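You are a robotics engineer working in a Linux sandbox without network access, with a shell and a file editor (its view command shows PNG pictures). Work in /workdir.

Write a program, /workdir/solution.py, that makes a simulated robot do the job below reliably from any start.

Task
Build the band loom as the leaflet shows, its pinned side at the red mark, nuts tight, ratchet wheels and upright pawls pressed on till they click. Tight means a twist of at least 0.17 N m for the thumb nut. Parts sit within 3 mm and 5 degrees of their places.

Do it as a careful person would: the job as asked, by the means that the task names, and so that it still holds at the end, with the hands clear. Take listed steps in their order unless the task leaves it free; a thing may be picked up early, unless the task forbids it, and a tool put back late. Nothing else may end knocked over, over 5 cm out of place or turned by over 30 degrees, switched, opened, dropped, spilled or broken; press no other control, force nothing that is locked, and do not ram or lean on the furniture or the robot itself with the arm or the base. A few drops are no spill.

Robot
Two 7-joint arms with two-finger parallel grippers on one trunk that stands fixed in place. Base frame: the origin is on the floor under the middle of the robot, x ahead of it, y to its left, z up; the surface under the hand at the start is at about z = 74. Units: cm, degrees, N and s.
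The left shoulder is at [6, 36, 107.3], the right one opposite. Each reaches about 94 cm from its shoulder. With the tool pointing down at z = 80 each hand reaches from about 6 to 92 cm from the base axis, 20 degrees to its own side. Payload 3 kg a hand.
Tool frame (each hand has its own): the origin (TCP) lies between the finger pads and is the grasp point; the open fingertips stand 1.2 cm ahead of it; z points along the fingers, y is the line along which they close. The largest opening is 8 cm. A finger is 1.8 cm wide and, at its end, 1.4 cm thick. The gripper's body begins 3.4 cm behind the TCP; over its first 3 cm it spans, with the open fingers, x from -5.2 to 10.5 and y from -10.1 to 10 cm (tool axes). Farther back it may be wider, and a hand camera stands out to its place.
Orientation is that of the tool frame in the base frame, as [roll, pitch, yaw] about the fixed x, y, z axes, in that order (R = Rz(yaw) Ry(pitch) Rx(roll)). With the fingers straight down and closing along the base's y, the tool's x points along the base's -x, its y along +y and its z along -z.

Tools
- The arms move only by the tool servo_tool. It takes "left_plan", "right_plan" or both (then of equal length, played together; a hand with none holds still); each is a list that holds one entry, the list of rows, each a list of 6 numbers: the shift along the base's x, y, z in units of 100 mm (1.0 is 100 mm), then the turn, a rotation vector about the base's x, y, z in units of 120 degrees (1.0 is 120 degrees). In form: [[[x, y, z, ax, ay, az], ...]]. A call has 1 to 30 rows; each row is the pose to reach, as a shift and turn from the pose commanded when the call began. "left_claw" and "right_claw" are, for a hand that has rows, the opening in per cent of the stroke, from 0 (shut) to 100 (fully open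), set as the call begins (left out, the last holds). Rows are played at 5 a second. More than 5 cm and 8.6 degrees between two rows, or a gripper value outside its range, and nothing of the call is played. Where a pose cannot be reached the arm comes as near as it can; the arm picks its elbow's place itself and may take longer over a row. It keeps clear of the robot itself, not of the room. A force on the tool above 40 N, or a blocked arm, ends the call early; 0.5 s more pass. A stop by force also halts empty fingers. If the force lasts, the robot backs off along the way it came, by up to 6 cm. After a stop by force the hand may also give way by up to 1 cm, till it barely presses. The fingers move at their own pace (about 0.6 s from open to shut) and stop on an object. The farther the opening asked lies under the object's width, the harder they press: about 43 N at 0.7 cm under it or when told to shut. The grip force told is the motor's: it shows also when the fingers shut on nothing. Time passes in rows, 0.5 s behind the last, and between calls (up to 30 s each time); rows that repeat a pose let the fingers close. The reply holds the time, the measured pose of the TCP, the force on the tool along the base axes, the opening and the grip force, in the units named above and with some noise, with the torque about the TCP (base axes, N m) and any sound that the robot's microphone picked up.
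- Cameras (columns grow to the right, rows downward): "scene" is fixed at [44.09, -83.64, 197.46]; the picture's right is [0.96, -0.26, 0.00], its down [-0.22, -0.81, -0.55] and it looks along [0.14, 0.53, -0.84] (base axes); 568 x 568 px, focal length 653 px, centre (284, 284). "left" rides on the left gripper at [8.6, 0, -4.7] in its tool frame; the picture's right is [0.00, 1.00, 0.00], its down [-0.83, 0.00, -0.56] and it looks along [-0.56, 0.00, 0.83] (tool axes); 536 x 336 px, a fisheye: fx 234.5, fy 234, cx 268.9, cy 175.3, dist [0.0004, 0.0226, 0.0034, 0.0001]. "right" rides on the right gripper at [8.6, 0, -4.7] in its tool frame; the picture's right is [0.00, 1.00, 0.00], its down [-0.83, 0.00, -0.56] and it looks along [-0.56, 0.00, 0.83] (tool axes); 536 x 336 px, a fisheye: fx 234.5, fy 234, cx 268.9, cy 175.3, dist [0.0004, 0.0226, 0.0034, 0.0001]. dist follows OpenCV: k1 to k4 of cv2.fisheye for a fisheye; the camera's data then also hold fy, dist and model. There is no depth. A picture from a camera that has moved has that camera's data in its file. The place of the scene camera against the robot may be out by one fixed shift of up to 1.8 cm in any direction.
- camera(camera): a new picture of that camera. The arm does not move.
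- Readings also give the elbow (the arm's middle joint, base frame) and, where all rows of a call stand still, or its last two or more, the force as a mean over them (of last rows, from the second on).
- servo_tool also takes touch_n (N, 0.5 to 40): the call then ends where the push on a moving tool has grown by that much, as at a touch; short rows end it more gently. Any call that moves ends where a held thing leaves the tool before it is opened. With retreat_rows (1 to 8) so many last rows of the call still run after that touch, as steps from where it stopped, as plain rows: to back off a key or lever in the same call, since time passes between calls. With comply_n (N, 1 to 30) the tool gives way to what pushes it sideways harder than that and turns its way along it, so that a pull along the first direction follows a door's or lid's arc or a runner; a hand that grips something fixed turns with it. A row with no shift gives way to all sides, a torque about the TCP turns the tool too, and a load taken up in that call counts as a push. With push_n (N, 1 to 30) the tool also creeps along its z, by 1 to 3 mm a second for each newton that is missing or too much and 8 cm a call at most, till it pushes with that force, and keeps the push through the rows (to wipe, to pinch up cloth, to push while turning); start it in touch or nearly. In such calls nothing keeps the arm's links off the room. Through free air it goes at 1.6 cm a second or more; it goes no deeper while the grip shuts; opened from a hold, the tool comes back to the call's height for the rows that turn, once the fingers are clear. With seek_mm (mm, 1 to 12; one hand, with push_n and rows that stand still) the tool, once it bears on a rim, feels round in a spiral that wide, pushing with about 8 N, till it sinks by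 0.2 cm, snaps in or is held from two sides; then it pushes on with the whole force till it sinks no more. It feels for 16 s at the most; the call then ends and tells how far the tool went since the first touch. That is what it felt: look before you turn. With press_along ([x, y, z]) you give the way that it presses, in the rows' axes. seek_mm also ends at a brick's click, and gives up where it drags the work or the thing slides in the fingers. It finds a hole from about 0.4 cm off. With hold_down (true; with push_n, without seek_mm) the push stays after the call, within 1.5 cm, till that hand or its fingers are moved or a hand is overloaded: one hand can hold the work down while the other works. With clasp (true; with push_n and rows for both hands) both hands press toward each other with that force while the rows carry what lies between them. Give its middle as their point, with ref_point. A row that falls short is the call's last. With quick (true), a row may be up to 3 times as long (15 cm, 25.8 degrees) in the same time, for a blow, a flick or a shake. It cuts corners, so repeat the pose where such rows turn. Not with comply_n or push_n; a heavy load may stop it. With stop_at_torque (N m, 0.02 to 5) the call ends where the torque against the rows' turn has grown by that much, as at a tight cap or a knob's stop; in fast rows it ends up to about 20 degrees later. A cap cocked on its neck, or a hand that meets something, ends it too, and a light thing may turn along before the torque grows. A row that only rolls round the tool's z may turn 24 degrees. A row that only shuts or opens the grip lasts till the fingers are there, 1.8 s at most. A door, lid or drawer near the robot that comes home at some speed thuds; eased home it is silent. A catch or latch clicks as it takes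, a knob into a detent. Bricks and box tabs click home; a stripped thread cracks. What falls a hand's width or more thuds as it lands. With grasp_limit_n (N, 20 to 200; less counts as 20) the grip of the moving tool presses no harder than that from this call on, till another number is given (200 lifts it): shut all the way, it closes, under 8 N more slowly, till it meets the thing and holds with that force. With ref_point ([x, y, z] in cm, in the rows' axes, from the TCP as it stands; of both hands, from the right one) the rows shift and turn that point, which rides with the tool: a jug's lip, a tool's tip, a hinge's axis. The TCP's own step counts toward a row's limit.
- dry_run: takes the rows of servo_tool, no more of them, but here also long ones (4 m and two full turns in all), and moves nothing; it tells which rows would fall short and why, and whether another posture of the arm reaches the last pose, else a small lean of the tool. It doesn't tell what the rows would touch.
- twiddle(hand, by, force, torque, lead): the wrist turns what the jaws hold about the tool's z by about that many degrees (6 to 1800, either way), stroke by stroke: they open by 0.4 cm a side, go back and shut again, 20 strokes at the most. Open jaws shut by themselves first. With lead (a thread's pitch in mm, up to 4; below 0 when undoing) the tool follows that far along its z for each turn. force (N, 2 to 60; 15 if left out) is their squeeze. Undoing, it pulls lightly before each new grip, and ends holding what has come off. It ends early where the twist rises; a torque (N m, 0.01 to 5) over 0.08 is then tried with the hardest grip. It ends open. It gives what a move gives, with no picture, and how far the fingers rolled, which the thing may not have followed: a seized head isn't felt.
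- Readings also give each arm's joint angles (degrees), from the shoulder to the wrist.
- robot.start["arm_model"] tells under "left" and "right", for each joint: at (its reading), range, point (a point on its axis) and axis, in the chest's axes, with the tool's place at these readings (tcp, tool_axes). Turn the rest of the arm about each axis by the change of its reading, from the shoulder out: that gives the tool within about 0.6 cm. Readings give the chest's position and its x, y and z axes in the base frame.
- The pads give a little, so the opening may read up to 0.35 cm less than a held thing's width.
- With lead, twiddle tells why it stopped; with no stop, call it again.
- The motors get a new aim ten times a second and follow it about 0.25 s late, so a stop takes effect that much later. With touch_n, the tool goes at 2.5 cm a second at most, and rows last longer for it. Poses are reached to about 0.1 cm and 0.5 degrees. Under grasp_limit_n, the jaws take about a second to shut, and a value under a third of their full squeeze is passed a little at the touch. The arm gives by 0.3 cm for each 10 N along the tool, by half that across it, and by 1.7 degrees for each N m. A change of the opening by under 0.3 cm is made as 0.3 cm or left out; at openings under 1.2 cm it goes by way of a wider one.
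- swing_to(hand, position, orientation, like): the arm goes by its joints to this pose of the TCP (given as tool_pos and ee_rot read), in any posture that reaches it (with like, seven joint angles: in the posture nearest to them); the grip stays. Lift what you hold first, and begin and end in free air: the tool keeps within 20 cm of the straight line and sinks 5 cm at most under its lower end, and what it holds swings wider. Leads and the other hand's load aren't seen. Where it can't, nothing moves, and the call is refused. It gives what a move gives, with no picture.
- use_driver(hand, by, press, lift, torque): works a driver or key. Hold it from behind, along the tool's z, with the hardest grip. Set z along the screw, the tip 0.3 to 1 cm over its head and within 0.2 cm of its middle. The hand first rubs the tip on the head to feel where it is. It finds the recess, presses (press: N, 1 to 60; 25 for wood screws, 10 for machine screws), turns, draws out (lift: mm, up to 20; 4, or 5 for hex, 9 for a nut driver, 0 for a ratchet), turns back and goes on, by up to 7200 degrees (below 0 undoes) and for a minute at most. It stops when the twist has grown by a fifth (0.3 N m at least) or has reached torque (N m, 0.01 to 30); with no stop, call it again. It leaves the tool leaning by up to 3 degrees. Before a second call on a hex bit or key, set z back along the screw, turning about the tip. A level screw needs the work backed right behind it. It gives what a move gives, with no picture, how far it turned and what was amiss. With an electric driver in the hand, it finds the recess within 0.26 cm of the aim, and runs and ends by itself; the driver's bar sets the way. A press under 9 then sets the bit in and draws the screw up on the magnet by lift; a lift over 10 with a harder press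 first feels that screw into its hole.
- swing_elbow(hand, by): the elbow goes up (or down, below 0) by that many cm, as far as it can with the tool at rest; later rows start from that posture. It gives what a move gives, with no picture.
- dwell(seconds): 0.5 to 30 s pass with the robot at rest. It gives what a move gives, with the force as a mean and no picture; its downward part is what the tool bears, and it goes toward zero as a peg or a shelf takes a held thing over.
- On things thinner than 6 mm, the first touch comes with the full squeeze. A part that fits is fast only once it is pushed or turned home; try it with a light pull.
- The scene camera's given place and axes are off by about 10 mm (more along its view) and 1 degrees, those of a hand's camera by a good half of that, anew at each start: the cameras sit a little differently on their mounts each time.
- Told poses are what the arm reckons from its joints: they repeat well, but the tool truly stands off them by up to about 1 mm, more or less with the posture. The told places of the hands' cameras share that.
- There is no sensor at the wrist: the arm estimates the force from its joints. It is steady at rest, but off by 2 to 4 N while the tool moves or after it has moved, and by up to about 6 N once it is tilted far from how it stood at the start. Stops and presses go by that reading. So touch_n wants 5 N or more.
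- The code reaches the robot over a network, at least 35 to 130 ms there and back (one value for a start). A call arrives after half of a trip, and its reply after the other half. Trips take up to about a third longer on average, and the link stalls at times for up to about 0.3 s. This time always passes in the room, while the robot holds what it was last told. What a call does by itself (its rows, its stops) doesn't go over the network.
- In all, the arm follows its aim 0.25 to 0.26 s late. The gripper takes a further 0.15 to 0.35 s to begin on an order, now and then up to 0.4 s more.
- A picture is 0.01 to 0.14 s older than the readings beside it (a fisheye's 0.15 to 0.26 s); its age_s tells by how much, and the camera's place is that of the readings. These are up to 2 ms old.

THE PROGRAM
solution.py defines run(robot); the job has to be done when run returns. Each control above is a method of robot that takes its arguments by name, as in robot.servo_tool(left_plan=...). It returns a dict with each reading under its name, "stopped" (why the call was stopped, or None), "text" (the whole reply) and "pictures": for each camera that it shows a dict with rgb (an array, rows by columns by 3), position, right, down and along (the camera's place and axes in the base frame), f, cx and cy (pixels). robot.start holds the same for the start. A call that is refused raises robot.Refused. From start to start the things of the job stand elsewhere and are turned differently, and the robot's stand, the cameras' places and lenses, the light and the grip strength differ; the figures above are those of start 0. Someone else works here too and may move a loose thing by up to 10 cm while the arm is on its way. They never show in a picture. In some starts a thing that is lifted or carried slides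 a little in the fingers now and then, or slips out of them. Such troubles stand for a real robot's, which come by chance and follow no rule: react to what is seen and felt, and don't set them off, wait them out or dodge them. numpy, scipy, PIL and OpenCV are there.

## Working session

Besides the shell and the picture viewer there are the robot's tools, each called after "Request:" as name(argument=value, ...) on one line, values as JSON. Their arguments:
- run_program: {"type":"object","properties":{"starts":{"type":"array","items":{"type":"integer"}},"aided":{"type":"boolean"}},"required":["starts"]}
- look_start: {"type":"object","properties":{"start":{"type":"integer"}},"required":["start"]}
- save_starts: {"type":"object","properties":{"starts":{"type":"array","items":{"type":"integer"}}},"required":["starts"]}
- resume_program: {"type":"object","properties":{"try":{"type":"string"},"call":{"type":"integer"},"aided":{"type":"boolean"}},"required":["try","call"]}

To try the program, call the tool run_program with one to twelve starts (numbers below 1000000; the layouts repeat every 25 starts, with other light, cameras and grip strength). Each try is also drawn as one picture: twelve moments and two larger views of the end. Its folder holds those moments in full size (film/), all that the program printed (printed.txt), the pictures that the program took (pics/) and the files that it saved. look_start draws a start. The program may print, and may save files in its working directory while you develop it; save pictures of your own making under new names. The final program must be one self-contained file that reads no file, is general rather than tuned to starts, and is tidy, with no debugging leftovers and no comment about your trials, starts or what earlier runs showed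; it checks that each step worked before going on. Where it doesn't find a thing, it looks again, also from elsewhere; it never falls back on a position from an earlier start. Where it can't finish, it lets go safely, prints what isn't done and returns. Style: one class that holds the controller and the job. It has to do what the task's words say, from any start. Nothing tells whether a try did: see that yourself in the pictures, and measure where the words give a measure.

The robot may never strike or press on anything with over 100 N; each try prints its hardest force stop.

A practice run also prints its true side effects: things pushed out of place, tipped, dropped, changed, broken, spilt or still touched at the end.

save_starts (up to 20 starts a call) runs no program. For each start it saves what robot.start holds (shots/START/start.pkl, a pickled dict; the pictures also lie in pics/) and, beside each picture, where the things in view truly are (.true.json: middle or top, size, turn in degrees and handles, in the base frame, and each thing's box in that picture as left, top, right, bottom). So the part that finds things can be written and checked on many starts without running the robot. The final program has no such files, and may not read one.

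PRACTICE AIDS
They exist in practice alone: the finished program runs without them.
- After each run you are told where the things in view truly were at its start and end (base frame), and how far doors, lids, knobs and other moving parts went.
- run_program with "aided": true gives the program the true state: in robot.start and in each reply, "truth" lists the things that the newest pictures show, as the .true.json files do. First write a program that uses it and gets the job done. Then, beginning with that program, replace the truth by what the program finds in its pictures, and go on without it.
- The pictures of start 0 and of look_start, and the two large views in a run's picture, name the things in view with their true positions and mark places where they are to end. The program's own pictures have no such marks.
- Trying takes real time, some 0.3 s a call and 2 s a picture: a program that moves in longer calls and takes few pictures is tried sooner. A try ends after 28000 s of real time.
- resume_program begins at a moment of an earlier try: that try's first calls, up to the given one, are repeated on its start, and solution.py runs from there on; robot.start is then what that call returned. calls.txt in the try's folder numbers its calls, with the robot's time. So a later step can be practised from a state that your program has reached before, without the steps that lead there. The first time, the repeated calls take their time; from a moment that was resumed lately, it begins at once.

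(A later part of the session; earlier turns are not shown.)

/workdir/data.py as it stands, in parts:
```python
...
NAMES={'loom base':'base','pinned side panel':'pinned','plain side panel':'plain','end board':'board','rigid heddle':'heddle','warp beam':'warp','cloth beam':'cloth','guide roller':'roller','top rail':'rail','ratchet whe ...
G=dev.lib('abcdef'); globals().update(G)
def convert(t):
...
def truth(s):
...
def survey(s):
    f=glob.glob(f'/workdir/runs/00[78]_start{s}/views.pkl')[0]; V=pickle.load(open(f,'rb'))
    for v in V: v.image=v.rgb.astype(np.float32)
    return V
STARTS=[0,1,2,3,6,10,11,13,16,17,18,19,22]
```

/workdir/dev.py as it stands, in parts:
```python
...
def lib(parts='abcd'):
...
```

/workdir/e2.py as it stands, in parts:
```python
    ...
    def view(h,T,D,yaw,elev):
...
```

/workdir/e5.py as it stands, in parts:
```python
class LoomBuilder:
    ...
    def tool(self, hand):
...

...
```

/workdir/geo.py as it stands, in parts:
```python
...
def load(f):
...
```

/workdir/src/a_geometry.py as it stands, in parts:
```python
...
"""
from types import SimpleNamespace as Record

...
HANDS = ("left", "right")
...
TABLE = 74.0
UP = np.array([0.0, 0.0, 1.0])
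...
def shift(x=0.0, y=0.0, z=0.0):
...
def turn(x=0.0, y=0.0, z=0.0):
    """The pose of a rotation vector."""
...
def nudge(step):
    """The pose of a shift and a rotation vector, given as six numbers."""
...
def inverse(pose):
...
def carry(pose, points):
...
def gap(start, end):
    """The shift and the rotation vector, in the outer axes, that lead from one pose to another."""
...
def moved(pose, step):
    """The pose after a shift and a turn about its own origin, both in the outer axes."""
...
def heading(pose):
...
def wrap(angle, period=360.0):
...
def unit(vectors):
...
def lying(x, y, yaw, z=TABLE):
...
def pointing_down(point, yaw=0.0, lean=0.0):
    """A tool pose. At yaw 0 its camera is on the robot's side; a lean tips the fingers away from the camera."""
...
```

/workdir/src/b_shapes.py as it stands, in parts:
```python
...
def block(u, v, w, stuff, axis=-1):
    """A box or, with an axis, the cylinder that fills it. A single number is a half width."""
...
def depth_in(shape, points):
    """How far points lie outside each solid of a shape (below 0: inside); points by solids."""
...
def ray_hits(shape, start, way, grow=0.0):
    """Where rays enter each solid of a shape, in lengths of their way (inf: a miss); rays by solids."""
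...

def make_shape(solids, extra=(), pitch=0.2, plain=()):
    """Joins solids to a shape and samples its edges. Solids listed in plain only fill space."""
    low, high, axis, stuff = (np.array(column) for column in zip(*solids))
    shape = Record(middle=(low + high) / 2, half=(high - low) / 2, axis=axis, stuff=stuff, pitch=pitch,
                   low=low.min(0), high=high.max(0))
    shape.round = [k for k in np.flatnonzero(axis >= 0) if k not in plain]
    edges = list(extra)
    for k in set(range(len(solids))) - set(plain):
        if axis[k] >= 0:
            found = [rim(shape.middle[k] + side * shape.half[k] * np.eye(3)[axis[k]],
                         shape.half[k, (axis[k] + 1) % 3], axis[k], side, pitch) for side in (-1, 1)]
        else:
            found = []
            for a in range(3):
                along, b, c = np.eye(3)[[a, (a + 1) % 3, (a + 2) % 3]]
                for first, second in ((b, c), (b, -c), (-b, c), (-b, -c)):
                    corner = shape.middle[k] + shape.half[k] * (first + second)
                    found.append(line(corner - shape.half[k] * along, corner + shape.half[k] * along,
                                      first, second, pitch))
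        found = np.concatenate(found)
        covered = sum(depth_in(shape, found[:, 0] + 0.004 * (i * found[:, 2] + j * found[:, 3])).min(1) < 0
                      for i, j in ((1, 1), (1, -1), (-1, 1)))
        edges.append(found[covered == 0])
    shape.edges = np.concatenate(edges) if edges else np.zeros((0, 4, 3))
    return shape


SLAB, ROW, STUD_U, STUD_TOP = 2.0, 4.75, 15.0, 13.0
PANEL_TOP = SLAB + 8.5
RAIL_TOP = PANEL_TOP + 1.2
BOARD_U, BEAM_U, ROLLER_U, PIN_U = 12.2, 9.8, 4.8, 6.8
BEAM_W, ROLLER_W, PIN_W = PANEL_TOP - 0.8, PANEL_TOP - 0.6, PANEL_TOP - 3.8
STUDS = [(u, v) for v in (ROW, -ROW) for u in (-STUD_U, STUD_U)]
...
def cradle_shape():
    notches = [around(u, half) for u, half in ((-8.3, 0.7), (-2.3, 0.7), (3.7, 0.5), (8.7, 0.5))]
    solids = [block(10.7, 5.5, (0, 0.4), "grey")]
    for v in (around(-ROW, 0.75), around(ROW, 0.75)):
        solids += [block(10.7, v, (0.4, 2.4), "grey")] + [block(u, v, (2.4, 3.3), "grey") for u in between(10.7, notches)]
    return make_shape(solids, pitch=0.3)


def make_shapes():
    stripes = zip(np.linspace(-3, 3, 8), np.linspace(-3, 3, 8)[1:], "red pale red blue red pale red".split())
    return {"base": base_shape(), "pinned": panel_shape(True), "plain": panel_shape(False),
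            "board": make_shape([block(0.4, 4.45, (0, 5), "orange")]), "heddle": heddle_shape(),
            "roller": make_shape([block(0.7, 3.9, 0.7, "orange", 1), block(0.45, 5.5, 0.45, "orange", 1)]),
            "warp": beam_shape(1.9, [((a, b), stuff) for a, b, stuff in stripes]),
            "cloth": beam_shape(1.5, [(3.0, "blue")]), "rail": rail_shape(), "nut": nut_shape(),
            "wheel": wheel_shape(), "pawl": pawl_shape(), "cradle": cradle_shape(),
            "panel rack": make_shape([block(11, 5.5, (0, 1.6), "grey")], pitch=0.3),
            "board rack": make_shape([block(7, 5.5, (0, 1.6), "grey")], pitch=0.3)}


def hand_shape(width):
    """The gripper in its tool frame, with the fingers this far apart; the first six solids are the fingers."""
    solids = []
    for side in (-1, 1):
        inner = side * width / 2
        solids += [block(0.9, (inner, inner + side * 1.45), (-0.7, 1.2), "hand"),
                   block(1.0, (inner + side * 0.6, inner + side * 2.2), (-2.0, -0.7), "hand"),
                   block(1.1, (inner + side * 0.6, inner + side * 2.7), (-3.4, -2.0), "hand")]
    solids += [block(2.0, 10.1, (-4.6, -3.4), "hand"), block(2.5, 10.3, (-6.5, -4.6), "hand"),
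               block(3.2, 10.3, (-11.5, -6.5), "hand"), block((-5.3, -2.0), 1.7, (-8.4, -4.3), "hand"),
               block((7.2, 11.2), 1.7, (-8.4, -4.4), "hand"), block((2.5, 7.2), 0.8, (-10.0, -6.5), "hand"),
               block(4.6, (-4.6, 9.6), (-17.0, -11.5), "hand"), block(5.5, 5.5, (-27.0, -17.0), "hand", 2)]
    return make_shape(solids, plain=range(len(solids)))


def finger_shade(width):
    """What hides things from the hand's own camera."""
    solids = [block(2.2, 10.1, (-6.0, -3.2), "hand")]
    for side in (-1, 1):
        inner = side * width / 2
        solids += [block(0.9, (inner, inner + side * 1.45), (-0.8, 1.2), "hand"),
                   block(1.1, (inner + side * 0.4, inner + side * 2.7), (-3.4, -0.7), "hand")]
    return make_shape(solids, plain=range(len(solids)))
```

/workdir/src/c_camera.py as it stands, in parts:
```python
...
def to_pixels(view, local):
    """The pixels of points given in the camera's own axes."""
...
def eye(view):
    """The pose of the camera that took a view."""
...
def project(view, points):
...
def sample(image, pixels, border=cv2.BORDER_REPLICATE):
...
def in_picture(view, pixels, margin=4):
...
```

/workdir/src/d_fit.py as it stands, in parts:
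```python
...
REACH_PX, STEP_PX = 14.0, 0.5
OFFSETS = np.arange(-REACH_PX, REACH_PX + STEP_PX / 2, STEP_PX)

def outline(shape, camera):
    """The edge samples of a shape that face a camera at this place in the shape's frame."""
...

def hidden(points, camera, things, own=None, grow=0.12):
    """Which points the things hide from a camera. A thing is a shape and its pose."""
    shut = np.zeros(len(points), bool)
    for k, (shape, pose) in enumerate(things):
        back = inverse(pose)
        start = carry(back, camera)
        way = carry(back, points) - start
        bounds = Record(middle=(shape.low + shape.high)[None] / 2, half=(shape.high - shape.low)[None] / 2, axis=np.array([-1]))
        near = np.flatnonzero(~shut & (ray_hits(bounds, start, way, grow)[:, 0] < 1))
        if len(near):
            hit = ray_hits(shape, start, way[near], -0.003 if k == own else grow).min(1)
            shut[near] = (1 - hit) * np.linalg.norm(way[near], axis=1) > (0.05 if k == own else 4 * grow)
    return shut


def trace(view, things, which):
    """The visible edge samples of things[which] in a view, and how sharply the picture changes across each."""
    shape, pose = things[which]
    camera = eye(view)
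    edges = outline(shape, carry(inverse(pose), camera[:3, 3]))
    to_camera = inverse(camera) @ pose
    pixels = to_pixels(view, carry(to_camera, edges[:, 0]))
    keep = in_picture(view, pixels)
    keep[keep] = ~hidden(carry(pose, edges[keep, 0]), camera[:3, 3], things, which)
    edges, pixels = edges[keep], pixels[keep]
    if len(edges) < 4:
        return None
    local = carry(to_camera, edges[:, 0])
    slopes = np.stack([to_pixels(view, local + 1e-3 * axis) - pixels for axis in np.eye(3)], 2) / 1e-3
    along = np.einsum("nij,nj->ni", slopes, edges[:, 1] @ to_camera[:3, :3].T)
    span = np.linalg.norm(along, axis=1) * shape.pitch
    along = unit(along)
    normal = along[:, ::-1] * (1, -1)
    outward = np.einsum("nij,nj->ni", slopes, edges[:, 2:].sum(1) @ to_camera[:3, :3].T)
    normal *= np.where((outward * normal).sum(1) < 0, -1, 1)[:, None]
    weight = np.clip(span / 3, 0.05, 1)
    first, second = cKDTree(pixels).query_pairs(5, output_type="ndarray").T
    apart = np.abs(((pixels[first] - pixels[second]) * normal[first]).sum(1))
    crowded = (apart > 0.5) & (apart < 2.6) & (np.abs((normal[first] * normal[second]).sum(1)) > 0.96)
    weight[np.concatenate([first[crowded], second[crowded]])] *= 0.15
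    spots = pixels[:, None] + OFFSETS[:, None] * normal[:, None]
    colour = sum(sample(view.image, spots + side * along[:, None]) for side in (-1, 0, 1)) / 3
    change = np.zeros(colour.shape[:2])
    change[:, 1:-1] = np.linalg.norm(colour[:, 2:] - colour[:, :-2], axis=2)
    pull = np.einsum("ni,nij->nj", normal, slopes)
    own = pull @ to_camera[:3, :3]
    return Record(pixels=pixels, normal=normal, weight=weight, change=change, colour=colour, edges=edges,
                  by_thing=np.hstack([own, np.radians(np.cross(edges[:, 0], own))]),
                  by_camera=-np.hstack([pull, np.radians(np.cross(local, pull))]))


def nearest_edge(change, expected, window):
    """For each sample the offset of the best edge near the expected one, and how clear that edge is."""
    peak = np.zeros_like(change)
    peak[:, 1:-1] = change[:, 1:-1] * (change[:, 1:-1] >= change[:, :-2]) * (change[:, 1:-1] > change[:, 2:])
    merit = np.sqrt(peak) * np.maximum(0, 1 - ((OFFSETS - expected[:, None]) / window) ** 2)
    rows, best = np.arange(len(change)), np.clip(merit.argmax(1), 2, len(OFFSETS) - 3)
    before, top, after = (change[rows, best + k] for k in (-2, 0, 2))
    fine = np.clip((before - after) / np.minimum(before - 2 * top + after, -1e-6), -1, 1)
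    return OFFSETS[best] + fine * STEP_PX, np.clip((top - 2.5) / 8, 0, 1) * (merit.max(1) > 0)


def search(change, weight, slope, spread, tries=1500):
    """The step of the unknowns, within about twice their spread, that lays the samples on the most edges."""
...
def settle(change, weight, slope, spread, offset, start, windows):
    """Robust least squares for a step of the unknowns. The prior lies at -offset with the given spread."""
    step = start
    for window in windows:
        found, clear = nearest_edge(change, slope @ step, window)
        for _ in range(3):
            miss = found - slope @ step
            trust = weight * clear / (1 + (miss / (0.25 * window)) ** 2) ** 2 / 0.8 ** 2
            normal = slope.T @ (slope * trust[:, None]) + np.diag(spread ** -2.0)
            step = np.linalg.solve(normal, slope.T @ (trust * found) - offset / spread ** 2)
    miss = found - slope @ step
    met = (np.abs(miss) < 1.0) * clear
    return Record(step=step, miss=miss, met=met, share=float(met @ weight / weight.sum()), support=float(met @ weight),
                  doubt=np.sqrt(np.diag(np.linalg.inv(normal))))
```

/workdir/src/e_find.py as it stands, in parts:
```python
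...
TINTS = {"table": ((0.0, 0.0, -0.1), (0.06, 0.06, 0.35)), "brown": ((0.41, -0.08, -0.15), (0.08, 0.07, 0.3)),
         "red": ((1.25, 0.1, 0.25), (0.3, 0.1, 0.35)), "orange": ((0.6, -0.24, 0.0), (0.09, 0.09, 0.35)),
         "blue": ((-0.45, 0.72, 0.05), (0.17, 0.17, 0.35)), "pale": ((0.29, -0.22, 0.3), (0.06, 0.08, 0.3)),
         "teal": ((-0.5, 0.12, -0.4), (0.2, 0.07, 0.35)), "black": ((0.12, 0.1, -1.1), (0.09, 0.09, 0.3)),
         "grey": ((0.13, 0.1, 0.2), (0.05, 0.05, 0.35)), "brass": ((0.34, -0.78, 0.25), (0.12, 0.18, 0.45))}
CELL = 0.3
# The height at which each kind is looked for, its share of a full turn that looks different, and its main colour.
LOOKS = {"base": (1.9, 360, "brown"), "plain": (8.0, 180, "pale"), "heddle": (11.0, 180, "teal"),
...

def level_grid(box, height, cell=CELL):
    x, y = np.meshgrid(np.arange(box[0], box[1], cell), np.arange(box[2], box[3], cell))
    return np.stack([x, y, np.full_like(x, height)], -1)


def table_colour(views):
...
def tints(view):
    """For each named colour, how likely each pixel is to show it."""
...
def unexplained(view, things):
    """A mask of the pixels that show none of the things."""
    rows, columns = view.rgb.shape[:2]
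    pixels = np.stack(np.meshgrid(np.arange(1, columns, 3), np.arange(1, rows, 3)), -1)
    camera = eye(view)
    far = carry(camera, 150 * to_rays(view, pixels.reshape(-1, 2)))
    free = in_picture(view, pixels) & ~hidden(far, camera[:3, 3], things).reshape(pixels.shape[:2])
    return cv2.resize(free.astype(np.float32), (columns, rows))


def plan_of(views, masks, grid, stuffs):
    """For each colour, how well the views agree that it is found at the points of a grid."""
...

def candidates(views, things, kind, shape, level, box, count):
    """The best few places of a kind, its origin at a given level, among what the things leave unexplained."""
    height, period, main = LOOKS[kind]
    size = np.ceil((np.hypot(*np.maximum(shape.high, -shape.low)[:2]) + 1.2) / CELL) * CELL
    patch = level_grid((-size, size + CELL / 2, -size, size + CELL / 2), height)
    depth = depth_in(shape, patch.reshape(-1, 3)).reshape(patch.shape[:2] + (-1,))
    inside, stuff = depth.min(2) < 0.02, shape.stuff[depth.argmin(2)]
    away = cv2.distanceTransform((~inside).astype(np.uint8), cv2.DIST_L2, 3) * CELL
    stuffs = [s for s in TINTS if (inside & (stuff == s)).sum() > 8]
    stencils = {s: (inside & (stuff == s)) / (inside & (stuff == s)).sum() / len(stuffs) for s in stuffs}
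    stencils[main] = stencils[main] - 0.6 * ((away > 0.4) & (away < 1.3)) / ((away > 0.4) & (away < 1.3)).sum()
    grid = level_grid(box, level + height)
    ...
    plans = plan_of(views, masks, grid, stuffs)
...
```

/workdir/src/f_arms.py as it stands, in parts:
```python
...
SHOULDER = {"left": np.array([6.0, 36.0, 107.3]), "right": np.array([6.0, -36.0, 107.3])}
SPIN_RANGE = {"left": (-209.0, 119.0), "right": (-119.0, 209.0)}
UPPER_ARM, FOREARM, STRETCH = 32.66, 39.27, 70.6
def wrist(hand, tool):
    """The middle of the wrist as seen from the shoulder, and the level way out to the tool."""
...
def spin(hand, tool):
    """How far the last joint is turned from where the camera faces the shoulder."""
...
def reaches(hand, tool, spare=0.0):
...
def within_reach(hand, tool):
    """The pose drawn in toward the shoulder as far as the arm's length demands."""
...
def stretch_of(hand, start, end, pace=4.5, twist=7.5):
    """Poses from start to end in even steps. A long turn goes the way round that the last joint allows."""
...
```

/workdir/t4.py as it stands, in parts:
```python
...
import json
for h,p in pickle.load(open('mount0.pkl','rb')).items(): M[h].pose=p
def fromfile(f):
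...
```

```bash
cd /workdir; python3 - <<'E'
s=open('src/b_shapes.py').read()
s=s.replace('''"board rack": make_shape([block(7, 5.5, (0, 1.6), "grey")], pitch=0.3)}''','''"board rack": make_shape([block(6.25, 5.25, (0.2, 2.2), "grey")], pitch=0.3)}''')
s=s.replace('''make_shape([block(11, 5.5, (0, 1.6), "grey")], pitch=0.3)''','''make_shape([block(11, 5.5, (0.2, 1.6), "grey")], pitch=0.3)''')
s=s.replace('''((-8.3, 0.7), (-2.3, 0.7), (3.7, 0.5), (8.7, 0.5))]
    solids = [block(10.7, 5.5, (0, 0.4), "grey")]''','''((-8.3, 0.73), (-2.3, 0.73), (3.7, 0.56), (8.7, 0.56))]
    solids = [block(10.7, 5.5, (0.2, 0.4), "grey")]''')
s=s.replace('''[block(u, v, (2.4, 3.3), "grey")''','''[block(u, v, (2.4, 3.4), "grey")''')
s=s.replace('''make_shape([block(0.4, 4.45, (0, 5), "orange")])''','''make_shape([block(0.36, 4.45, (0, 5), "orange")])''')
s=s.replace('''def make_shape(solids''','''def skin(shape):
    """Points spread over the faces of a shape's solids, for collision checks."""
    found = []
    for middle, half, axis in zip(shape.middle, shape.half, shape.axis):
        marks = [np.linspace(-1, 1, int(2 * h / 0.9) + 2 + 2 * (axis not in (-1, a))) for a, h in enumerate(half)]
        points = np.stack(np.meshgrid(*marks), -1).reshape(-1, 3)
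        points = points[np.abs(points).max(1) == 1]
        if axis >= 0:
            flat = points * (np.arange(3) != axis)
            points += flat * (np.abs(flat).max(1) / np.maximum(np.linalg.norm(flat, axis=1), 1e-9) - 1)[:, None]
        found.append(middle + points * half)
    return np.concatenate(found)


def make_shape(solids''')
open('src/b_shapes.py','w').write(s)

s=open('src/d_fit.py').read()
a=s.index('def hidden'); b=s.index('    along = np.einsum("nij,nj->ni", slopes, edges[:, 1]')
s=s[:a]+'''def hidden(points, camera, things, own=None, grow=0.12):
    """Which points the things hide from a camera. A thing has a shape and a pose."""
    shut = np.zeros(len(points), bool)
    for thing in things:
        shape, back = thing.shape, inverse(thing.pose)
        start = carry(back, camera)
        way = carry(back, points) - start
        bounds = Record(middle=(shape.low + shape.high)[None] / 2, half=(shape.high - shape.low)[None] / 2, axis=np.array([-1]))
        near = np.flatnonzero(~shut & (ray_hits(bounds, start, way, grow)[:, 0] < 1))
        if len(near):
            hit = ray_hits(shape, start, way[near], -0.003 if thing is own else grow).min(1)
            shut[near] = (1 - hit) * np.linalg.norm(way[near], axis=1) > (0.05 if thing is own else 4 * grow)
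    return shut


def trace(view, things, thing, frame):
    """The visible edge samples of a thing in a view, how sharply the picture changes across each, and how
    they move with a step of the frame or of the camera."""
    shape, pose = thing.shape, thing.pose
    camera = eye(view)
    edges = outline(shape, carry(inverse(pose), camera[:3, 3]))
    to_camera = inverse(camera) @ pose
    pixels = to_pixels(view, carry(to_camera, edges[:, 0]))
    keep = in_picture(view, pixels)
    keep[keep] = ~hidden(carry(pose, edges[keep, 0]), camera[:3, 3], view.shades + things, thing)
    edges, pixels = edges[keep], pixels[keep]
    if len(edges) < 4:
        return None
    local = carry(to_camera, edges[:, 0])
    slopes = np.stack([to_pixels(view, local + 1e-3 * axis) - pixels for axis in np.eye(3)], 2) / 1e-3
'''+s[b:]
a=s.index('    own = pull @ to_camera'); b=s.index('def nearest_edge')
s=s[:a]+'''    to_frame = inverse(frame) @ camera
    own = pull @ to_frame[:3, :3].T
    return Record(pixels=pixels, weight=weight, change=change, view=view,
                  by_thing=np.hstack([own, np.radians(np.cross(carry(to_frame, local), own))]),
                  by_camera=-np.hstack([pull, np.radians(np.cross(local, pull))]))


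'''+s[b:]
a=s.index('    miss = found - slope @ step\n    met')
s=s[:a]+'''    return step, (np.abs(found - slope @ step) < 1.0) * clear, np.sqrt(np.diag(np.linalg.inv(normal)))


def fit(views, things, groups, spread, rough=None, mounts=()):
    """Moves each group of things, as one body, till its edges lie on those in the views, and the camera
    mounts with them. Spread tells how far off each group may be, rough how far to search for it first.
    Gives for each group the share of its edges that were found, their number and the doubt that is left."""
    spreads = np.concatenate([spread] * len(groups) + [MOUNT_SPREAD] * len(mounts))
    total = np.zeros(len(spreads))
    for stage, windows in enumerate([(6, 4), (4, 2.5), (2.5, 1.5)][0 if mounts or rough is not None else 1:]):
        traces = [(k, trace(view, things, thing, group[0].pose)) for k, group in enumerate(groups) for thing in group for view in views]
        traces = [(k, t) for k, t in traces if t is not None]
        if not traces:
            return [Record(share=0.0, support=0.0, doubt=np.array(spread)) for _ in groups]
        change, weight = np.vstack([t.change for _, t in traces]), np.concatenate([t.weight for _, t in traces])
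        owner = np.concatenate([np.full(len(t.weight), k) for k, t in traces])
        slope = np.vstack([np.hstack([t.by_thing * (j == k) for j in range(len(groups))]
                                     + [t.by_camera * (t.view.mount is mount) for mount in mounts]) for k, t in traces])
        start = np.zeros(len(spreads))
        if stage == 0 and rough is not None:
            wide = np.concatenate([rough] * len(groups) + [MOUNT_SPREAD] * len(mounts))
            start = search(change, weight, slope, wide)
            total -= start
        step, met, doubt = settle(change, weight, slope, spreads, total, start, windows)
        total += step
        for group, own in zip(groups, step.reshape(-1, 6)):
            change_of = group[0].pose @ nudge(own) @ inverse(group[0].pose)
            for thing in group:
                thing.pose = change_of @ thing.pose
        for mount, own in zip(mounts, step.reshape(-1, 6)[len(groups):]):
            mount.pose = mount.pose @ nudge(own)
    return [Record(share=met @ (weight * (owner == k)) / max(weight @ (owner == k), 1e-6), support=met @ (weight * (owner == k)),
                   doubt=doubt[6 * k:6 * k + 6]) for k in range(len(groups))]
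'''
s=s.replace("OFFSETS = np.arange(","MOUNT_SPREAD = (0.4, 0.4, 0.4, 0.4, 0.4, 0.4)\nOFFSETS = np.arange(")
open('src/d_fit.py','w').write(s)

s=open('src/e_find.py').read()
a=s.index('# The height at which'); b=s.index('def level_grid')
s=s[:a]+'''# The heights in its own frame at which each kind is looked for, and its main colour.
LOOKS = {"base": ((1.9,), "brown"), "pinned": ((8.2, 4.0), "pale"), "plain": ((8.2, 4.0), "pale"),
         "heddle": ((13.0, 4.0), "teal"), "board": ((4.6, 2.8), "orange"), "warp": ((0.5,), "red"), "cloth": ((0.5,), "blue"),
         "roller": ((0.2,), "orange"), "rail": ((1.0,), "brown"), "wheel": ((0.6,), "black"), "pawl": ((0.9,), "red"),
         "nut": ((0.9,), "brass"), "panel rack": ((), "grey"), "board rack": ((2.1,), "grey"), "cradle": ((3.2,), "grey")}
# The turn about the upright after which a kind looks the same again.
PERIOD = {"board": 180, "heddle": 180, "roller": 180, "rail": 180, "wheel": 15, "nut": 15}
# What stands in each rack, and where.
RACKED = {"panel rack": [("pinned", lying(0, -3, 0, 1.8)), ("plain", lying(0, 3, 180, 1.8))],
          "board rack": [("heddle", lying(4.8, 0, 0, 0.4)), ("board", lying(-0.05, 0, 0, 0.4)), ("board", lying(-4.7, 0, 0, 0.4))],
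          "cradle": [("warp", lying(-8.3, 0, 0, 2.95)), ("cloth", lying(-2.3, 0, 0, 2.95)),
                     ("roller", lying(3.7, 0, 0, 2.95)), ("roller", lying(8.7, 0, 0, 2.95))]}


'''+s[b:]
s=s.replace('''hidden(far, camera[:3, 3], things)''','''hidden(far, camera[:3, 3], view.shades + things)''')
a=s.index('def candidates')
s=s[:a]+'''def stencil(thing, offset, height, patch):
    """For each colour, the weights that a level cut through a thing gives to a patch of the plan."""
    depth = depth_in(thing.shape, carry(inverse(offset), patch.reshape(-1, 3)) * (1, 1, 0) + (0, 0, height))
    inside, stuff = depth.min(1).reshape(patch.shape[:2]) < 0.02, thing.shape.stuff[depth.argmin(1)].reshape(patch.shape[:2])
    away = cv2.distanceTransform((~inside).astype(np.uint8), cv2.DIST_L2, 3) * CELL
    cuts = {s: inside & (stuff == s) for s in TINTS if (inside & (stuff == s)).sum() > 8}
    weights = {s: cut / cut.sum() / len(cuts) for s, cut in cuts.items()}
    ring = (away > 0.4) & (away < 1.3)
    weights[LOOKS[thing.kind][1]] -= 0.6 * ring / ring.sum()
    return weights


def likeliest(views, others, group, box):
    """The merit and the pose of the place in a box where the colours of a group show best, its first thing
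    standing upright at the height it has now. What the other things explain is left out."""
    level = group[0].pose[2, 3]
    offsets = [inverse(group[0].pose) @ thing.pose for thing in group]
    size = max(np.hypot(*carry(offset, thing.shape.skin)[:, :2].T).max() for thing, offset in zip(group, offsets))
    size = np.ceil((size + 1.3) / CELL) * CELL
    patch = level_grid((-size, size + CELL / 2, -size, size + CELL / 2), 0.0)
    masks = [unexplained(view, others) for view in views]
    layers = []
    for thing, offset in zip(group, offsets):
        for height in LOOKS[thing.kind][0]:
            weights = stencil(thing, offset, height, patch)
            grid = level_grid(box, level + offset[2, 3] + height)
            layers.append([(plan, weights[stuff]) for stuff, plan in plan_of(views, masks, grid, weights).items()])
    best = (-1.0, group[0].pose)
    for yaw in np.arange(0, PERIOD.get(group[0].kind, 360), np.clip(45 / size, 2.5, 10)):
        twist = cv2.getRotationMatrix2D((len(patch) // 2,) * 2, -float(yaw), 1)
        merit = sum(cv2.filter2D(plan, -1, cv2.warpAffine(weights, twist, patch.shape[:2]), borderType=cv2.BORDER_CONSTANT)
                    for layer in layers for plan, weights in layer) / len(layers)
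        if merit.max() > best[0]:
            best = (float(merit.max()), lying(*grid.reshape(-1, 3)[merit.argmax(), :2], yaw, level))
    return best


def put_at(group, pose):
    """Moves a group of things as one body, so that the first has this pose."""
    change = pose @ inverse(group[0].pose)
    for thing in group:
        thing.pose = change @ thing.pose
'''
open('src/e_find.py','w').write(s)
s=open('src/d_fit.py').read()
s=s.replace('''            change_of = group[0].pose @ nudge(own) @ inverse(group[0].pose)
            for thing in group:
                thing.pose = change_of @ thing.pose
''','''            put_at(group, group[0].pose @ nudge(own))
''')
open('src/d_fit.py','w').write(s)
s=open('src/b_shapes.py').read()
s=s.replace('''    shape.edges = np.concatenate(edges) if edges else np.zeros((0, 4, 3))
''','''    shape.edges = np.concatenate(edges) if edges else np.zeros((0, 4, 3))
    shape.skin = skin(shape)
''')
open('src/b_shapes.py','w').write(s)
s=open('data.py').read()
s=s.replace("for v in V: v.image=v.rgb.astype(np.float32)","for v in V: v.image=v.rgb.astype(np.float32); v.shades=[Record(shape=finger_shade(v.width),pose=v.tool)]")
s+='''
def overlay(view,things,which,scale=2,crop=False):
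    im=cv2.resize(np.ascontiguousarray(view.rgb[:,:,::-1]),None,fx=scale,fy=scale,interpolation=cv2.INTER_CUBIC); P=[]
    for w in which:
        t=trace(view,things,w,w.pose)
        if t is None: continue
        f,c=nearest_edge(t.change,np.zeros(len(t.weight)),2.0)
        for p,ff,cc in zip(t.pixels,f,c):
            q=(p+.5)*scale-.5; P.append(q)
            cv2.circle(im,tuple(np.rint(q*16).astype(int)),10,(0,255,0) if abs(ff)<0.8 and cc>0.3 else (255,0,255),-1,cv2.LINE_AA,4)
    if crop and P:
        P=np.array(P); a=np.maximum(P.min(0)-25,0).astype(int); b=(P.max(0)+25).astype(int); im=im[a[1]:b[1],a[0]:b[0]]
    return im
'''
open('data.py','w').write(s)
E
cat > t9.py <<'E'
from data import *
S=make_shapes()
FLAT=(1,1,.05,.1,.1,3)
def mk(k,p): return Record(kind=k,shape=S[k],pose=p)
for s in STARTS[:int(sys.argv[1])]:
    V=survey(s); T=truth(s); t0=time.time()
    mounts=[]
    for h in HANDS:
        vs=[v for v in V if v.hand==h]; vs[0].mount.table=table_colour(vs); mounts.append(vs[0].mount)
    m0=[m.pose.copy() for m in mounts]
    things=[]; txt=''; groups=[]
    for k in ['base','panel rack','board rack','cradle']+['rail','wheel','pawl']*2+['nut']*4:
        g=[mk(k,lying(0,0,0))]+[mk(kk,lying(0,0,0)@o) for kk,o in RACKED.get(k,[])]
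        sc,p=likeliest(V,things,g,(48,99,-76,70)); put_at(g,p); things+=g; groups.append(g)
        txt+=' %s %.2f'%(k[:5],sc)
        if k=='cradle':
            for m in mounts: fit([v for v in V if v.mount is m],things,groups[:1],FLAT,(.3,.3,.01,.01,.01,.7),[m])
            for gg in groups[1:]: fit(V,things,[gg],FLAT,(.5,.5,.01,.01,.01,2))
            fit(V,things,groups,FLAT,None,mounts)
    t1=time.time()
    for g in groups[4:]: fit(V,things,[g],FLAT,(.3,.3,.01,.01,.01,2))
    R=fit(V,things,[[t] for t in things],FLAT,None,mounts)
    err=''
    for t,r in zip(things,R):
        tt=[q for kk,q in T if kk==t.kind]
        if tt:
            q=min(tt,key=lambda q:np.linalg.norm((q-t.pose)[:3,3])); d=np.linalg.norm((q-t.pose)[:3,3]); a=wrap(heading(t.pose)-heading(q),PERIOD.get(t.kind,360))
            if d>.25 or (abs(a)>1.5 and t.kind!='wheel'): err+=' %s(%.2f,%.0f)'%(t.kind,d,a)
    print(s,'%.0f+%.0fs'%(t1-t0,time.time()-t1),txt,'\n    shares',' '.join('%.0f'%(100*r.share) for r in R),'ERR',err,'\n    ',[gap(a,m.pose).round(2).tolist() for a,m in zip(m0,mounts)])
    if s==0:
        ref=pickle.load(open('mount0.pkl','rb')); print([gap(ref[h],m.pose).round(2) for h,m in zip(HANDS,mounts)])
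E
python3 t9.py 13
```

```text
0 19+7s  base 0.49 panel 0.47 board 0.33 cradl 0.45 rail 0.69 wheel 0.83 pawl 0.86 rail 0.69 wheel 0.83 pawl 0.84 nut 0.86 nut 0.84 nut 0.84 nut 0.73 
    shares 94 95 90 92 91 71 93 90 96 83 85 87 87 99 86 98 98 90 99 87 86 85 82 ERR  
     [[-0.34, -0.03, -0.73, -0.36, 0.14, -0.62], [-0.66, -0.12, 0.26, 0.56, -0.47, -0.41]]
[array([-0.06,  0.11, -0.03,  0.11,  0.06,  0.05]), array([-0.01,  0.05, -0.05,  0.11, -0.05, -0.09])]
1 18+6s  base 0.71 panel 0.37 board 0.30 cradl 0.39 rail 0.69 wheel 0.84 pawl 0.86 rail 0.68 wheel 0.82 pawl 0.86 nut 0.86 nut 0.86 nut 0.85 nut 0.85 
    shares 92 83 92 91 85 60 83 93 94 83 87 88 89 99 87 96 98 88 99 84 85 77 82 ERR  cloth(0.25,-0) 
     [[0.22, 0.74, 0.02, -0.24, -0.46, 0.01], [0.21, 0.21, -0.16, -0.5, -0.1, -0.0]]
2 18+5s  base 0.49 panel 0.44 board 0.34 cradl 0.34 rail 0.68 wheel 0.84 pawl 0.86 rail 0.68 wheel 0.83 pawl 0.86 nut 0.86 nut 0.86 nut 0.86 nut 0.84 
    shares 88 86 85 88 85 71 84 81 94 76 81 87 83 95 81 99 96 78 98 80 78 80 80 ERR  pinned(5.91,180) plain(6.03,180) heddle(0.39,0) cloth(0.28,-0) 
     [[0.73, 0.06, -0.74, 0.2, 0.16, 0.58], [-1.3, 0.46, 1.09, 0.44, -0.42, -0.21]]
3 17+5s  base 0.75 panel 0.44 board 0.39 cradl 0.34 rail 0.70 wheel 0.82 pawl 0.85 rail 0.67 wheel 0.81 pawl 0.84 nut 0.85 nut 0.84 nut 0.83 nut 0.80 
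    shares 94 95 91 92 87 80 91 95 97 78 85 87 95 99 84 99 99 88 99 81 79 88 75 ERR  pinned(6.04,180) plain(5.94,180) heddle(0.27,0) 
     [[0.07, 0.33, 0.68, 0.21, -0.42, -0.14], [1.21, 0.37, -1.27, -0.38, -0.04, 0.31]]
6 18+6s  base 0.57 panel 0.50 board 0.41 cradl 0.44 rail 0.66 wheel 0.82 pawl 0.86 rail 0.65 wheel 0.81 pawl 0.85 nut 0.86 nut 0.85 nut 0.85 nut 0.84 
    shares 93 95 93 94 89 76 95 94 97 84 88 90 88 96 84 100 97 89 99 78 85 85 85 ERR  
     [[0.44, 0.08, -0.49, 0.04, -0.28, 0.43], [0.48, -0.32, -0.69, -0.06, 1.05, -0.24]]
10 19+6s  base 0.79 panel 0.50 board 0.43 cradl 0.59 rail 0.69 wheel 0.84 pawl 0.86 rail 0.66 wheel 0.83 pawl 0.85 nut 0.86 nut 0.86 nut 0.85 nut 0.84 
    shares 94 97 93 94 90 73 93 91 95 84 88 89 91 99 87 99 98 86 100 81 81 81 82 ERR  pinned(5.86,180) plain(6.09,180) heddle(0.31,2) 
     [[0.02, -0.22, 0.03, -0.08, -0.13, 0.06], [-0.56, 0.06, -0.1, 0.23, 0.49, 0.23]]
11 18+5s  base 0.63 panel 0.41 board 0.37 cradl 0.37 rail 0.62 wheel 0.83 pawl 0.84 rail 0.61 wheel 0.79 pawl 0.83 nut 0.85 nut 0.85 nut 0.85 nut 0.83 
    shares 89 90 93 91 89 63 93 79 88 80 83 83 82 97 79 98 91 79 100 77 81 81 75 ERR  heddle(0.20,2) 
     [[1.2, 0.1, -1.9, -0.04, -0.13, -0.2], [0.26, 0.22, -0.31, -0.17, -0.09, -0.6]]
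13 19+5s  base 0.55 panel 0.46 board 0.45 cradl 0.33 rail 0.69 wheel 0.83 pawl 0.87 rail 0.69 wheel 0.82 pawl 0.85 nut 0.87 nut 0.85 nut 0.83 nut 0.83 
    shares 93 95 92 92 85 74 92 93 96 84 86 86 90 98 86 99 99 85 97 84 86 84 90 ERR  pinned(5.97,-180) plain(5.98,180) heddle(0.16,2) 
     [[0.08, -0.44, -0.47, -0.1, 0.34, -0.41], [-0.48, 0.12, -0.71, -0.25, -0.04, -0.09]]
16 18+5s  base 0.48 panel 0.46 board 0.47 cradl 0.39 rail 0.71 wheel 0.83 pawl 0.88 rail 0.68 wheel 0.82 pawl 0.85 nut 0.88 nut 0.87 nut 0.86 nut 0.85 
    shares 91 93 92 89 91 67 89 88 94 81 84 91 90 96 85 97 97 87 98 80 82 82 80 ERR  
     [[0.18, -0.31, 0.23, -0.21, 0.56, 0.12], [-0.42, 0.74, -0.33, -0.01, -0.41, 0.44]]
17 18+5s  base 0.48 panel 0.43 board 0.36 cradl 0.27 rail 0.71 wheel 0.80 pawl 0.87 rail 0.71 wheel 0.80 pawl 0.87 nut 0.85 nut 0.84 nut 0.84 nut 0.84 
    shares 91 86 88 92 79 62 83 93 93 81 82 83 83 96 79 99 97 80 99 82 84 79 82 ERR  
     [[0.17, -0.66, 0.45, -0.22, -0.06, -0.16], [0.25, 0.36, -1.17, -1.15, -0.76, -0.45]]
18 18+5s  base 0.68 panel 0.38 board 0.45 cradl 0.40 rail 0.66 wheel 0.84 pawl 0.86 rail 0.65 wheel 0.81 pawl 0.84 nut 0.87 nut 0.84 nut 0.83 nut 0.81 
    shares 94 93 94 95 93 59 90 96 96 83 84 86 87 99 87 99 98 89 98 78 83 85 80 ERR  heddle(0.07,-2) 
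     [[0.09, -0.22, -0.57, -0.66, 0.28, -0.27], [-0.04, -0.27, -0.57, 0.12, -0.43, -0.04]]
19 19+6s  base 0.56 panel 0.37 board 0.31 cradl 0.40 rail 0.67 wheel 0.82 pawl 0.84 rail 0.66 wheel 0.79 pawl 0.84 nut 0.86 nut 0.86 nut 0.85 nut 0.84 
    shares 94 91 94 94 94 71 96 91 92 84 80 83 83 98 83 100 94 84 99 83 80 77 87 ERR  pinned(6.09,180) plain(5.83,180) heddle(0.40,-0) cloth(0.25,-0) 
     [[-0.47, -0.54, -0.23, 0.09, -0.6, 0.04], [-0.26, -0.27, -0.67, -0.42, -0.18, 0.02]]
22 19+6s  base 0.68 panel 0.52 board 0.37 cradl 0.47 rail 0.63 wheel 0.81 pawl 0.87 rail 0.62 wheel 0.81 pawl 0.83 nut 0.86 nut 0.85 nut 0.85 nut 0.84 
    shares 85 82 91 93 80 66 90 90 92 80 81 84 80 92 75 98 94 68 96 77 79 81 76 ERR  cloth(0.26,-0) 
     [[0.46, -0.08, 0.03, -0.16, 0.1, 0.47], [0.04, 0.09, 0.57, 0.38, 0.12, 0.09]]
```

```bash
cd /workdir; sed -i 's/MOUNT_SPREAD = (0.4, 0.4, 0.4, 0.4, 0.4, 0.4)/MOUNT_SPREAD = (0.5, 0.5, 0.9, 0.5, 0.5, 0.5)/' src/d_fit.py
cat > src/g_plan.py <<'E'

# ---------------------------------------------------------------- planning grips and paths

FACING = turn(x=90)
# The parts in the leaflet's order, each with its seat in the loom's frame.
SEATS = ([("pinned", lying(0, -ROW, 0, SLAB)), ("plain", lying(0, ROW, 180, SLAB))]
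         + [("board", shift(u, 0, SLAB)) for u in (BOARD_U, -BOARD_U)] + [("heddle", shift(0, 0, SLAB))]
         + [("roller", shift(u, 0, ROLLER_W)) for u in (-ROLLER_U, ROLLER_U)]
         + [("warp", shift(-BEAM_U, 0, BEAM_W)), ("cloth", shift(BEAM_U, 0, BEAM_W))]
         + [("rail", shift(0, v, PANEL_TOP)) for v in (ROW, -ROW)]
         + [("nut", shift(u, v, RAIL_TOP)) for u, v in STUDS]
         + [("wheel", shift(u, -5.6, BEAM_W) @ FACING) for u in (-BEAM_U, BEAM_U)]
         + [("pawl", shift(u, -5.5, PIN_W) @ FACING @ turn(z=90)) for u in (-PIN_U, PIN_U)])
# For each kind: its width in the fingers, and how far it goes into its seat.
WIDTH = {"pinned": 1.5, "plain": 1.5, "board": 0.8, "heddle": 0.6, "roller": 1.4, "warp": 3.8, "cloth": 3.0,
         "rail": 1.5, "nut": 2.4, "wheel": 2.2, "pawl": 1.8}
ENTRY = {"pinned": 1.4, "plain": 1.4, "board": 8.5, "heddle": 8.5, "roller": 1.05, "warp": 1.4, "cloth": 1.4,
         "rail": 2.5, "nut": 1.3, "wheel": 1.4, "pawl": 1.1}
ROLLING = ("roller", "warp", "cloth")
GAPE = 1.1


def grips(kind):
    """The ways to hold a kind, each as a cost and the tool's pose in the kind's frame."""
    def over(point, yaws, leans, cost=0.0, floor=None):
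        for yaw in yaws:
            for lean in leans:
                tips = 1.2 * np.cos(np.radians(lean)) + 0.9 * abs(np.sin(np.radians(lean)))
                height = point[2] if floor is None else floor + tips
                yield cost + abs(lean) / 10, pointing_down((point[0], point[1], height), yaw, lean)

    if kind in ("pinned", "plain"):
        options = [over((u, 0, 8.5 - depth), (0, 180), (0, 7, 14, -7, -14, -25), abs(u) / 4 - depth / 3)
                   for u in (0, 2, -2) for depth in (1.2, 0.5)]
    elif kind == "board":
        options = [over((0, v, 4.9), (90, -90), (0, 8, 16, -8, -16), abs(v)) for v in (0, 1, -1)]
    elif kind == "heddle":
        options = [over((0, 0, 14.3), (90, -90), (0, 8, 16, 24, -12, -24))]
    elif kind in ROLLING:
        options = [over((0, v, 0.3), (90, -90), (0, 10, -10, -20), abs(v) / 2) for v in (0, 1.2, -1.2)]
    elif kind == "rail":
        options = [over((u, 0, 0), (0, 180), (0, 8, -10, -20), abs(u) / 8, 0.3) for u in (0, 3, -3, 6.5, -6.5)]
    elif kind == "nut":
        options = [over((0, 0, 0), (0,), (0, 10, 20, -15, -30), 0, 0.25)]
    elif kind == "wheel":
        options = [over((0, 0, 0), (0,), (0, 10, 18, -15, -25, -33, -40), 0, 0.95)]
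    else:
        options = [over((-0.5, 0, 0), (180, 0), (0, 10, 18, -15, -30), 0, 0.3)]
    return sorted((option for group in options for option in group), key=lambda option: option[0])


def likenesses(kind):
    """The turns after which a kind is as it was, each with a cost."""
    found = [(0.0, turn(z=yaw)) for yaw in range(0, 360, PERIOD.get(kind, 360))]
    if kind in ROLLING:
        found = [(abs(roll) / 20, flip @ turn(y=roll)) for _, flip in found for roll in (0, 12, -12, 22, -22, 32, -32, 42, -42)]
    return found


def cloud(things):
    return np.vstack([carry(thing.pose, thing.shape.skin) for thing in things])


def room(shape, pose, points):
    """The distance from a shape to the nearest of some points, up to 3."""
    local = carry(inverse(pose), points)
    local = local[((local > shape.low - 3) & (local < shape.high + 3)).all(1)]
    return min(3.0, depth_in(shape, local).min(initial=3.0))


def hand_room(hand, tool, width, points):
    """The distance from a gripper and its forearm to the table and to some points."""
    shape, centre = hand_shape(round(width, 1)), wrist(hand, tool)[0]
    length, along = np.linalg.norm(centre), unit(centre)
    bend = (UPPER_ARM ** 2 - FOREARM ** 2 + length ** 2) / (2 * length)
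    elbow = along * bend + unit(UP - along[2] * along) * np.sqrt(max(0.0, UPPER_ARM ** 2 - bend ** 2))
    off = points - SHOULDER[hand] - centre
    share = np.clip(off @ (elbow - centre) / FOREARM ** 2, 0, 1)
    forearm = np.linalg.norm(off - share[:, None] * (elbow - centre), axis=1).min() - 6.0
    return min(forearm, room(shape, tool, points), carry(tool, shape.skin)[:, 2].min() - TABLE)


def approach_cost(hand, tool, width, points, way, run):
    """The cost of going to a tool pose along a way, from a run away; None if it can't be done."""
    level = abs(way[2]) < 0.5
    if level and (tool[2, 0] < 0.9 or tool[2, 2] > 0.02) or not level and not reaches(hand, tool):
        return None
    clear = 3.0
    for back in np.arange(0, run + 1, 1.5):
        clear = min(clear, hand_room(hand, moved(tool, -way * back), width, points) + 0.15 * min(back, 1))
        if clear < 0.12:
            return None
    if level:
        return 10 * abs(tool[2, 1])
    strain = max(0.0, np.linalg.norm(wrist(hand, tool)[0]) - STRETCH + 2.5) / 2
    return strain + max(0.0, 1 - clear) + abs(spin(hand, tool) - np.mean(SPIN_RANGE[hand])) / 400


def best_hold(hand, part, pose, grip, points):
    """The cheapest of the like holds on a part that is at a pose: its cost and the tool's pose in the part's frame."""
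    points = np.vstack([points, carry(pose, part.shape.skin)])
    best = (np.inf, None)
    for cost, likeness in sorted(likenesses(part.kind), key=lambda option: option[0]):
        if cost < best[0]:
            more = approach_cost(hand, pose @ likeness @ grip, WIDTH[part.kind] + GAPE, points, -pose[:3, 2], 9.0)
            if more is not None and cost + more < best[0]:
                best = (cost + more, likeness @ grip)
    return best


def plan_carry(part, start, goal, things, hands=HANDS):
    """The cheapest way for one hand to take a part at one pose and leave it at another, or None."""
    points = cloud([thing for thing in things if thing is not part])
    best = None
    for cost, grip in grips(part.kind):
        for hand in hands:
            if best is None or cost + 0.3 < best.cost:
                taking, take = best_hold(hand, part, start, grip, points)
                leaving, leave = best_hold(hand, part, goal, grip, points) if take is not None else (np.inf, None)
                if leave is not None and (best is None or cost + taking + leaving < best.cost):
                    best = Record(hand=hand, take=take, leave=leave, cost=cost + taking + leaving)
    return best


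def route(hand, start, goal, width, things, load=None):
    """Poses that lead a hand and its load from start to goal, over the things at the lowest safe level."""
    points = cloud([thing for thing in things if thing is not load])
    held = load and inverse(start) @ load.pose

    def safe(tool):
        return hand_room(hand, tool, width, points) > 1.3 and (load is None or room(load.shape, tool @ held, points) > 1.5)

    for level in np.arange(min(start[2, 3], goal[2, 3]), 112, 2.0):
        first, last = (within_reach(hand, moved(pose, UP * max(0.0, level - pose[2, 3]))) for pose in (start, goal))
        if all(safe(within_reach(hand, tool)) for tool in [first] + stretch_of(hand, first, last, 1.5, 6.0)):
            break
    pace = 3.5 if load else 4.5
    path = stretch_of(hand, start, first, pace) + [first] if first[2, 3] > start[2, 3] + 0.1 else []
    path += [within_reach(hand, tool) for tool in stretch_of(hand, first, last, pace)]
    return path + ([last] + stretch_of(hand, last, goal, 3.0) if last[2, 3] > goal[2, 3] + 0.1 else [goal])
E
python3 - <<'E'
s=open('/workdir/src/b_shapes.py').read()
s=s.replace("def hand_shape(width):","@lru_cache\ndef hand_shape(width):").replace("def finger_shade(width):","@lru_cache\ndef finger_shade(width):")
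open('/workdir/src/b_shapes.py','w').write(s)
s=open('/workdir/src/a_geometry.py').read()
s=s.replace("from types import","from functools import lru_cache\nfrom types import")
open('/workdir/src/a_geometry.py','w').write(s)
s=open('/workdir/data.py').read()
s=s.replace("dev.lib('abcdef')","dev.lib('abcdefg')")
open('/workdir/data.py','w').write(s)
E
cat > t13.py <<'E'
# front edge from survey views, for the surveyed layouts; pins test; store detected scenes
from data import *
S=make_shapes()
FLAT=(1,1,.05,.1,.1,3)
def mk(k,p): return Record(kind=k,shape=S[k],pose=p)
out={}
for s in STARTS:
    V=survey(s); mounts=[]
    for h in HANDS:
        vs=[v for v in V if v.hand==h]; vs[0].mount.table=table_colour(vs); mounts.append(vs[0].mount)
    things=[]; groups=[]
    for k in ['base','panel rack','board rack','cradle']+['rail','wheel','pawl']*2+['nut']*4:
        g=[mk(k,lying(0,0,0))]+[mk(kk,lying(0,0,0)@o) for kk,o in RACKED.get(k,[])]
        sc,p=likeliest(V,things,g,(48,99,-76,70)); put_at(g,p); things+=g; groups.append(g)
        if k=='cradle':
            for m in mounts: fit([v for v in V if v.mount is m],things,groups[:1],FLAT,(.3,.3,.01,.01,.01,.7),[m])
            for gg in groups[1:]: fit(V,things,[gg],FLAT,(.5,.5,.01,.01,.01,2))
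            fit(V,things,groups,FLAT,None,mounts)
    for g in groups[4:]: fit(V,things,[g],FLAT,(.3,.3,.01,.01,.01,2))
    fit(V,things,[[t] for t in things],FLAT,None,mounts)
    sc=[]
    for pan in groups[1][1:]:
        P=carry(pan.pose,[(u,v,PIN_W-SLAB) for u in(-PIN_U,PIN_U) for v in (-1.2,-1.45,-1.7)]); a=[]
        for v in V:
            px=project(v,P); ok=in_picture(v,px)&~hidden(P,eye(v)[:3,3],[t for t in things if t is not pan]+[Record(shape=S['plain'],pose=pan.pose)]+v.shades,grow=0.05)
            a+=list(sample(tints(v)['brass'],px[None])[0][ok])
        sc.append(np.mean(a))
    if sc[1]>sc[0]:
        a,b=groups[1][1:]; a.pose,b.pose=b.pose,a.pose
    grid=level_grid((40,100,-95,95),74,0.5)
    green=plan_of(V,[unexplained(v,things) for v in V],grid,['table'])['table']>.5
    green=cv2.morphologyEx(green.astype(np.uint8),cv2.MORPH_OPEN,np.ones((5,5),np.uint8))
    n,lab,st,_=cv2.connectedComponentsWithStats(green); big=lab==1+st[1:,4].argmax()
    hull=cv2.convexHull(grid[big][:,:2].astype(np.float32))
    yb=things[0].pose[1,3]
    edge=[min(x for x in np.arange(40,70,.25) if cv2.pointPolygonTest(hull,(x,y),False)>=0) for y in (yb-16,yb+16)]
    print(s,np.round(sc,3),'edge',edge,'y',hull[:,0,1].min(),hull[:,0,1].max(),'yb %.1f'%yb,'nuts',[t.pose[:2,3].round().tolist() for t in things if t.kind=='nut'])
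    out[s]=dict(things=[(t.kind,t.pose) for t in things],hull=hull,edge=max(edge))
pickle.dump(out,open('scenes.pkl','wb'))
E
python3 t13.py
```

```text
0 [0.466 0.036] edge [np.float64(52.5), np.float64(52.5)] y -84.5 64.5 yb -10.0 nuts [[55.0, -30.0], [60.0, -51.0], [64.0, -57.0], [60.0, -36.0]]
1 [0.705 0.04 ] edge [np.float64(52.5), np.float64(52.5)] y -74.5 74.5 yb -0.6 nuts [[68.0, -52.0], [57.0, -28.0], [58.0, -37.0], [55.0, -22.0]]
2 [0.046 0.581] edge [np.float64(52.5), np.float64(52.5)] y -85.0 64.5 yb -9.2 nuts [[63.0, -32.0], [58.0, -47.0], [62.0, -37.0], [57.0, -32.0]]
3 [0.03  0.607] edge [np.float64(57.5), np.float64(57.5)] y -89.5 59.5 yb -16.4 nuts [[61.0, -43.0], [62.0, -37.0], [66.0, -52.0], [78.0, -67.0]]
6 [0.731 0.025] edge [np.float64(52.5), np.float64(52.5)] y -89.5 59.5 yb -14.8 nuts [[56.0, -41.0], [58.0, -51.0], [59.0, -57.0], [55.0, -34.0]]
10 [0.033 0.596] edge [np.float64(57.5), np.float64(57.5)] y -84.5 64.5 yb -10.1 nuts [[63.0, -30.0], [61.0, -58.0], [62.0, -40.0], [61.0, -49.0]]
11 [0.721 0.039] edge [np.float64(52.5), np.float64(52.5)] y -80.0 69.5 yb -6.0 nuts [[59.0, -42.0], [58.0, -28.0], [59.0, -48.0], [56.0, -33.0]]
13 [0.04  0.491] edge [np.float64(52.5), np.float64(52.5)] y -84.5 64.5 yb -9.3 nuts [[58.0, -42.0], [55.0, -31.0], [67.0, -57.0], [60.0, -56.0]]
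16 [0.685 0.047] edge [np.float64(52.5), np.float64(52.5)] y -80.0 69.5 yb -5.0 nuts [[55.0, -26.0], [56.0, -48.0], [66.0, -50.0], [60.0, -30.0]]
17 [0.543 0.031] edge [np.float64(52.5), np.float64(52.5)] y -84.5 64.5 yb -10.2 nuts [[59.0, -46.0], [58.0, -51.0], [59.0, -37.0], [57.0, -28.0]]
18 [0.766 0.024] edge [np.float64(52.5), np.float64(52.5)] y -70.0 79.5 yb 5.8 nuts [[57.0, -43.0], [56.0, -19.0], [58.0, -14.0], [60.0, -30.0]]
19 [0.038 0.672] edge [np.float64(52.5), np.float64(52.5)] y -84.5 64.5 yb -9.4 nuts [[57.0, -48.0], [57.0, -42.0], [58.0, -36.0], [58.0, -31.0]]
22 [0.705 0.022] edge [np.float64(52.5), np.float64(52.5)] y -90.0 59.5 yb -15.2 nuts [[57.0, -46.0], [54.0, -38.0], [57.0, -59.0], [64.0, -67.0]]
```

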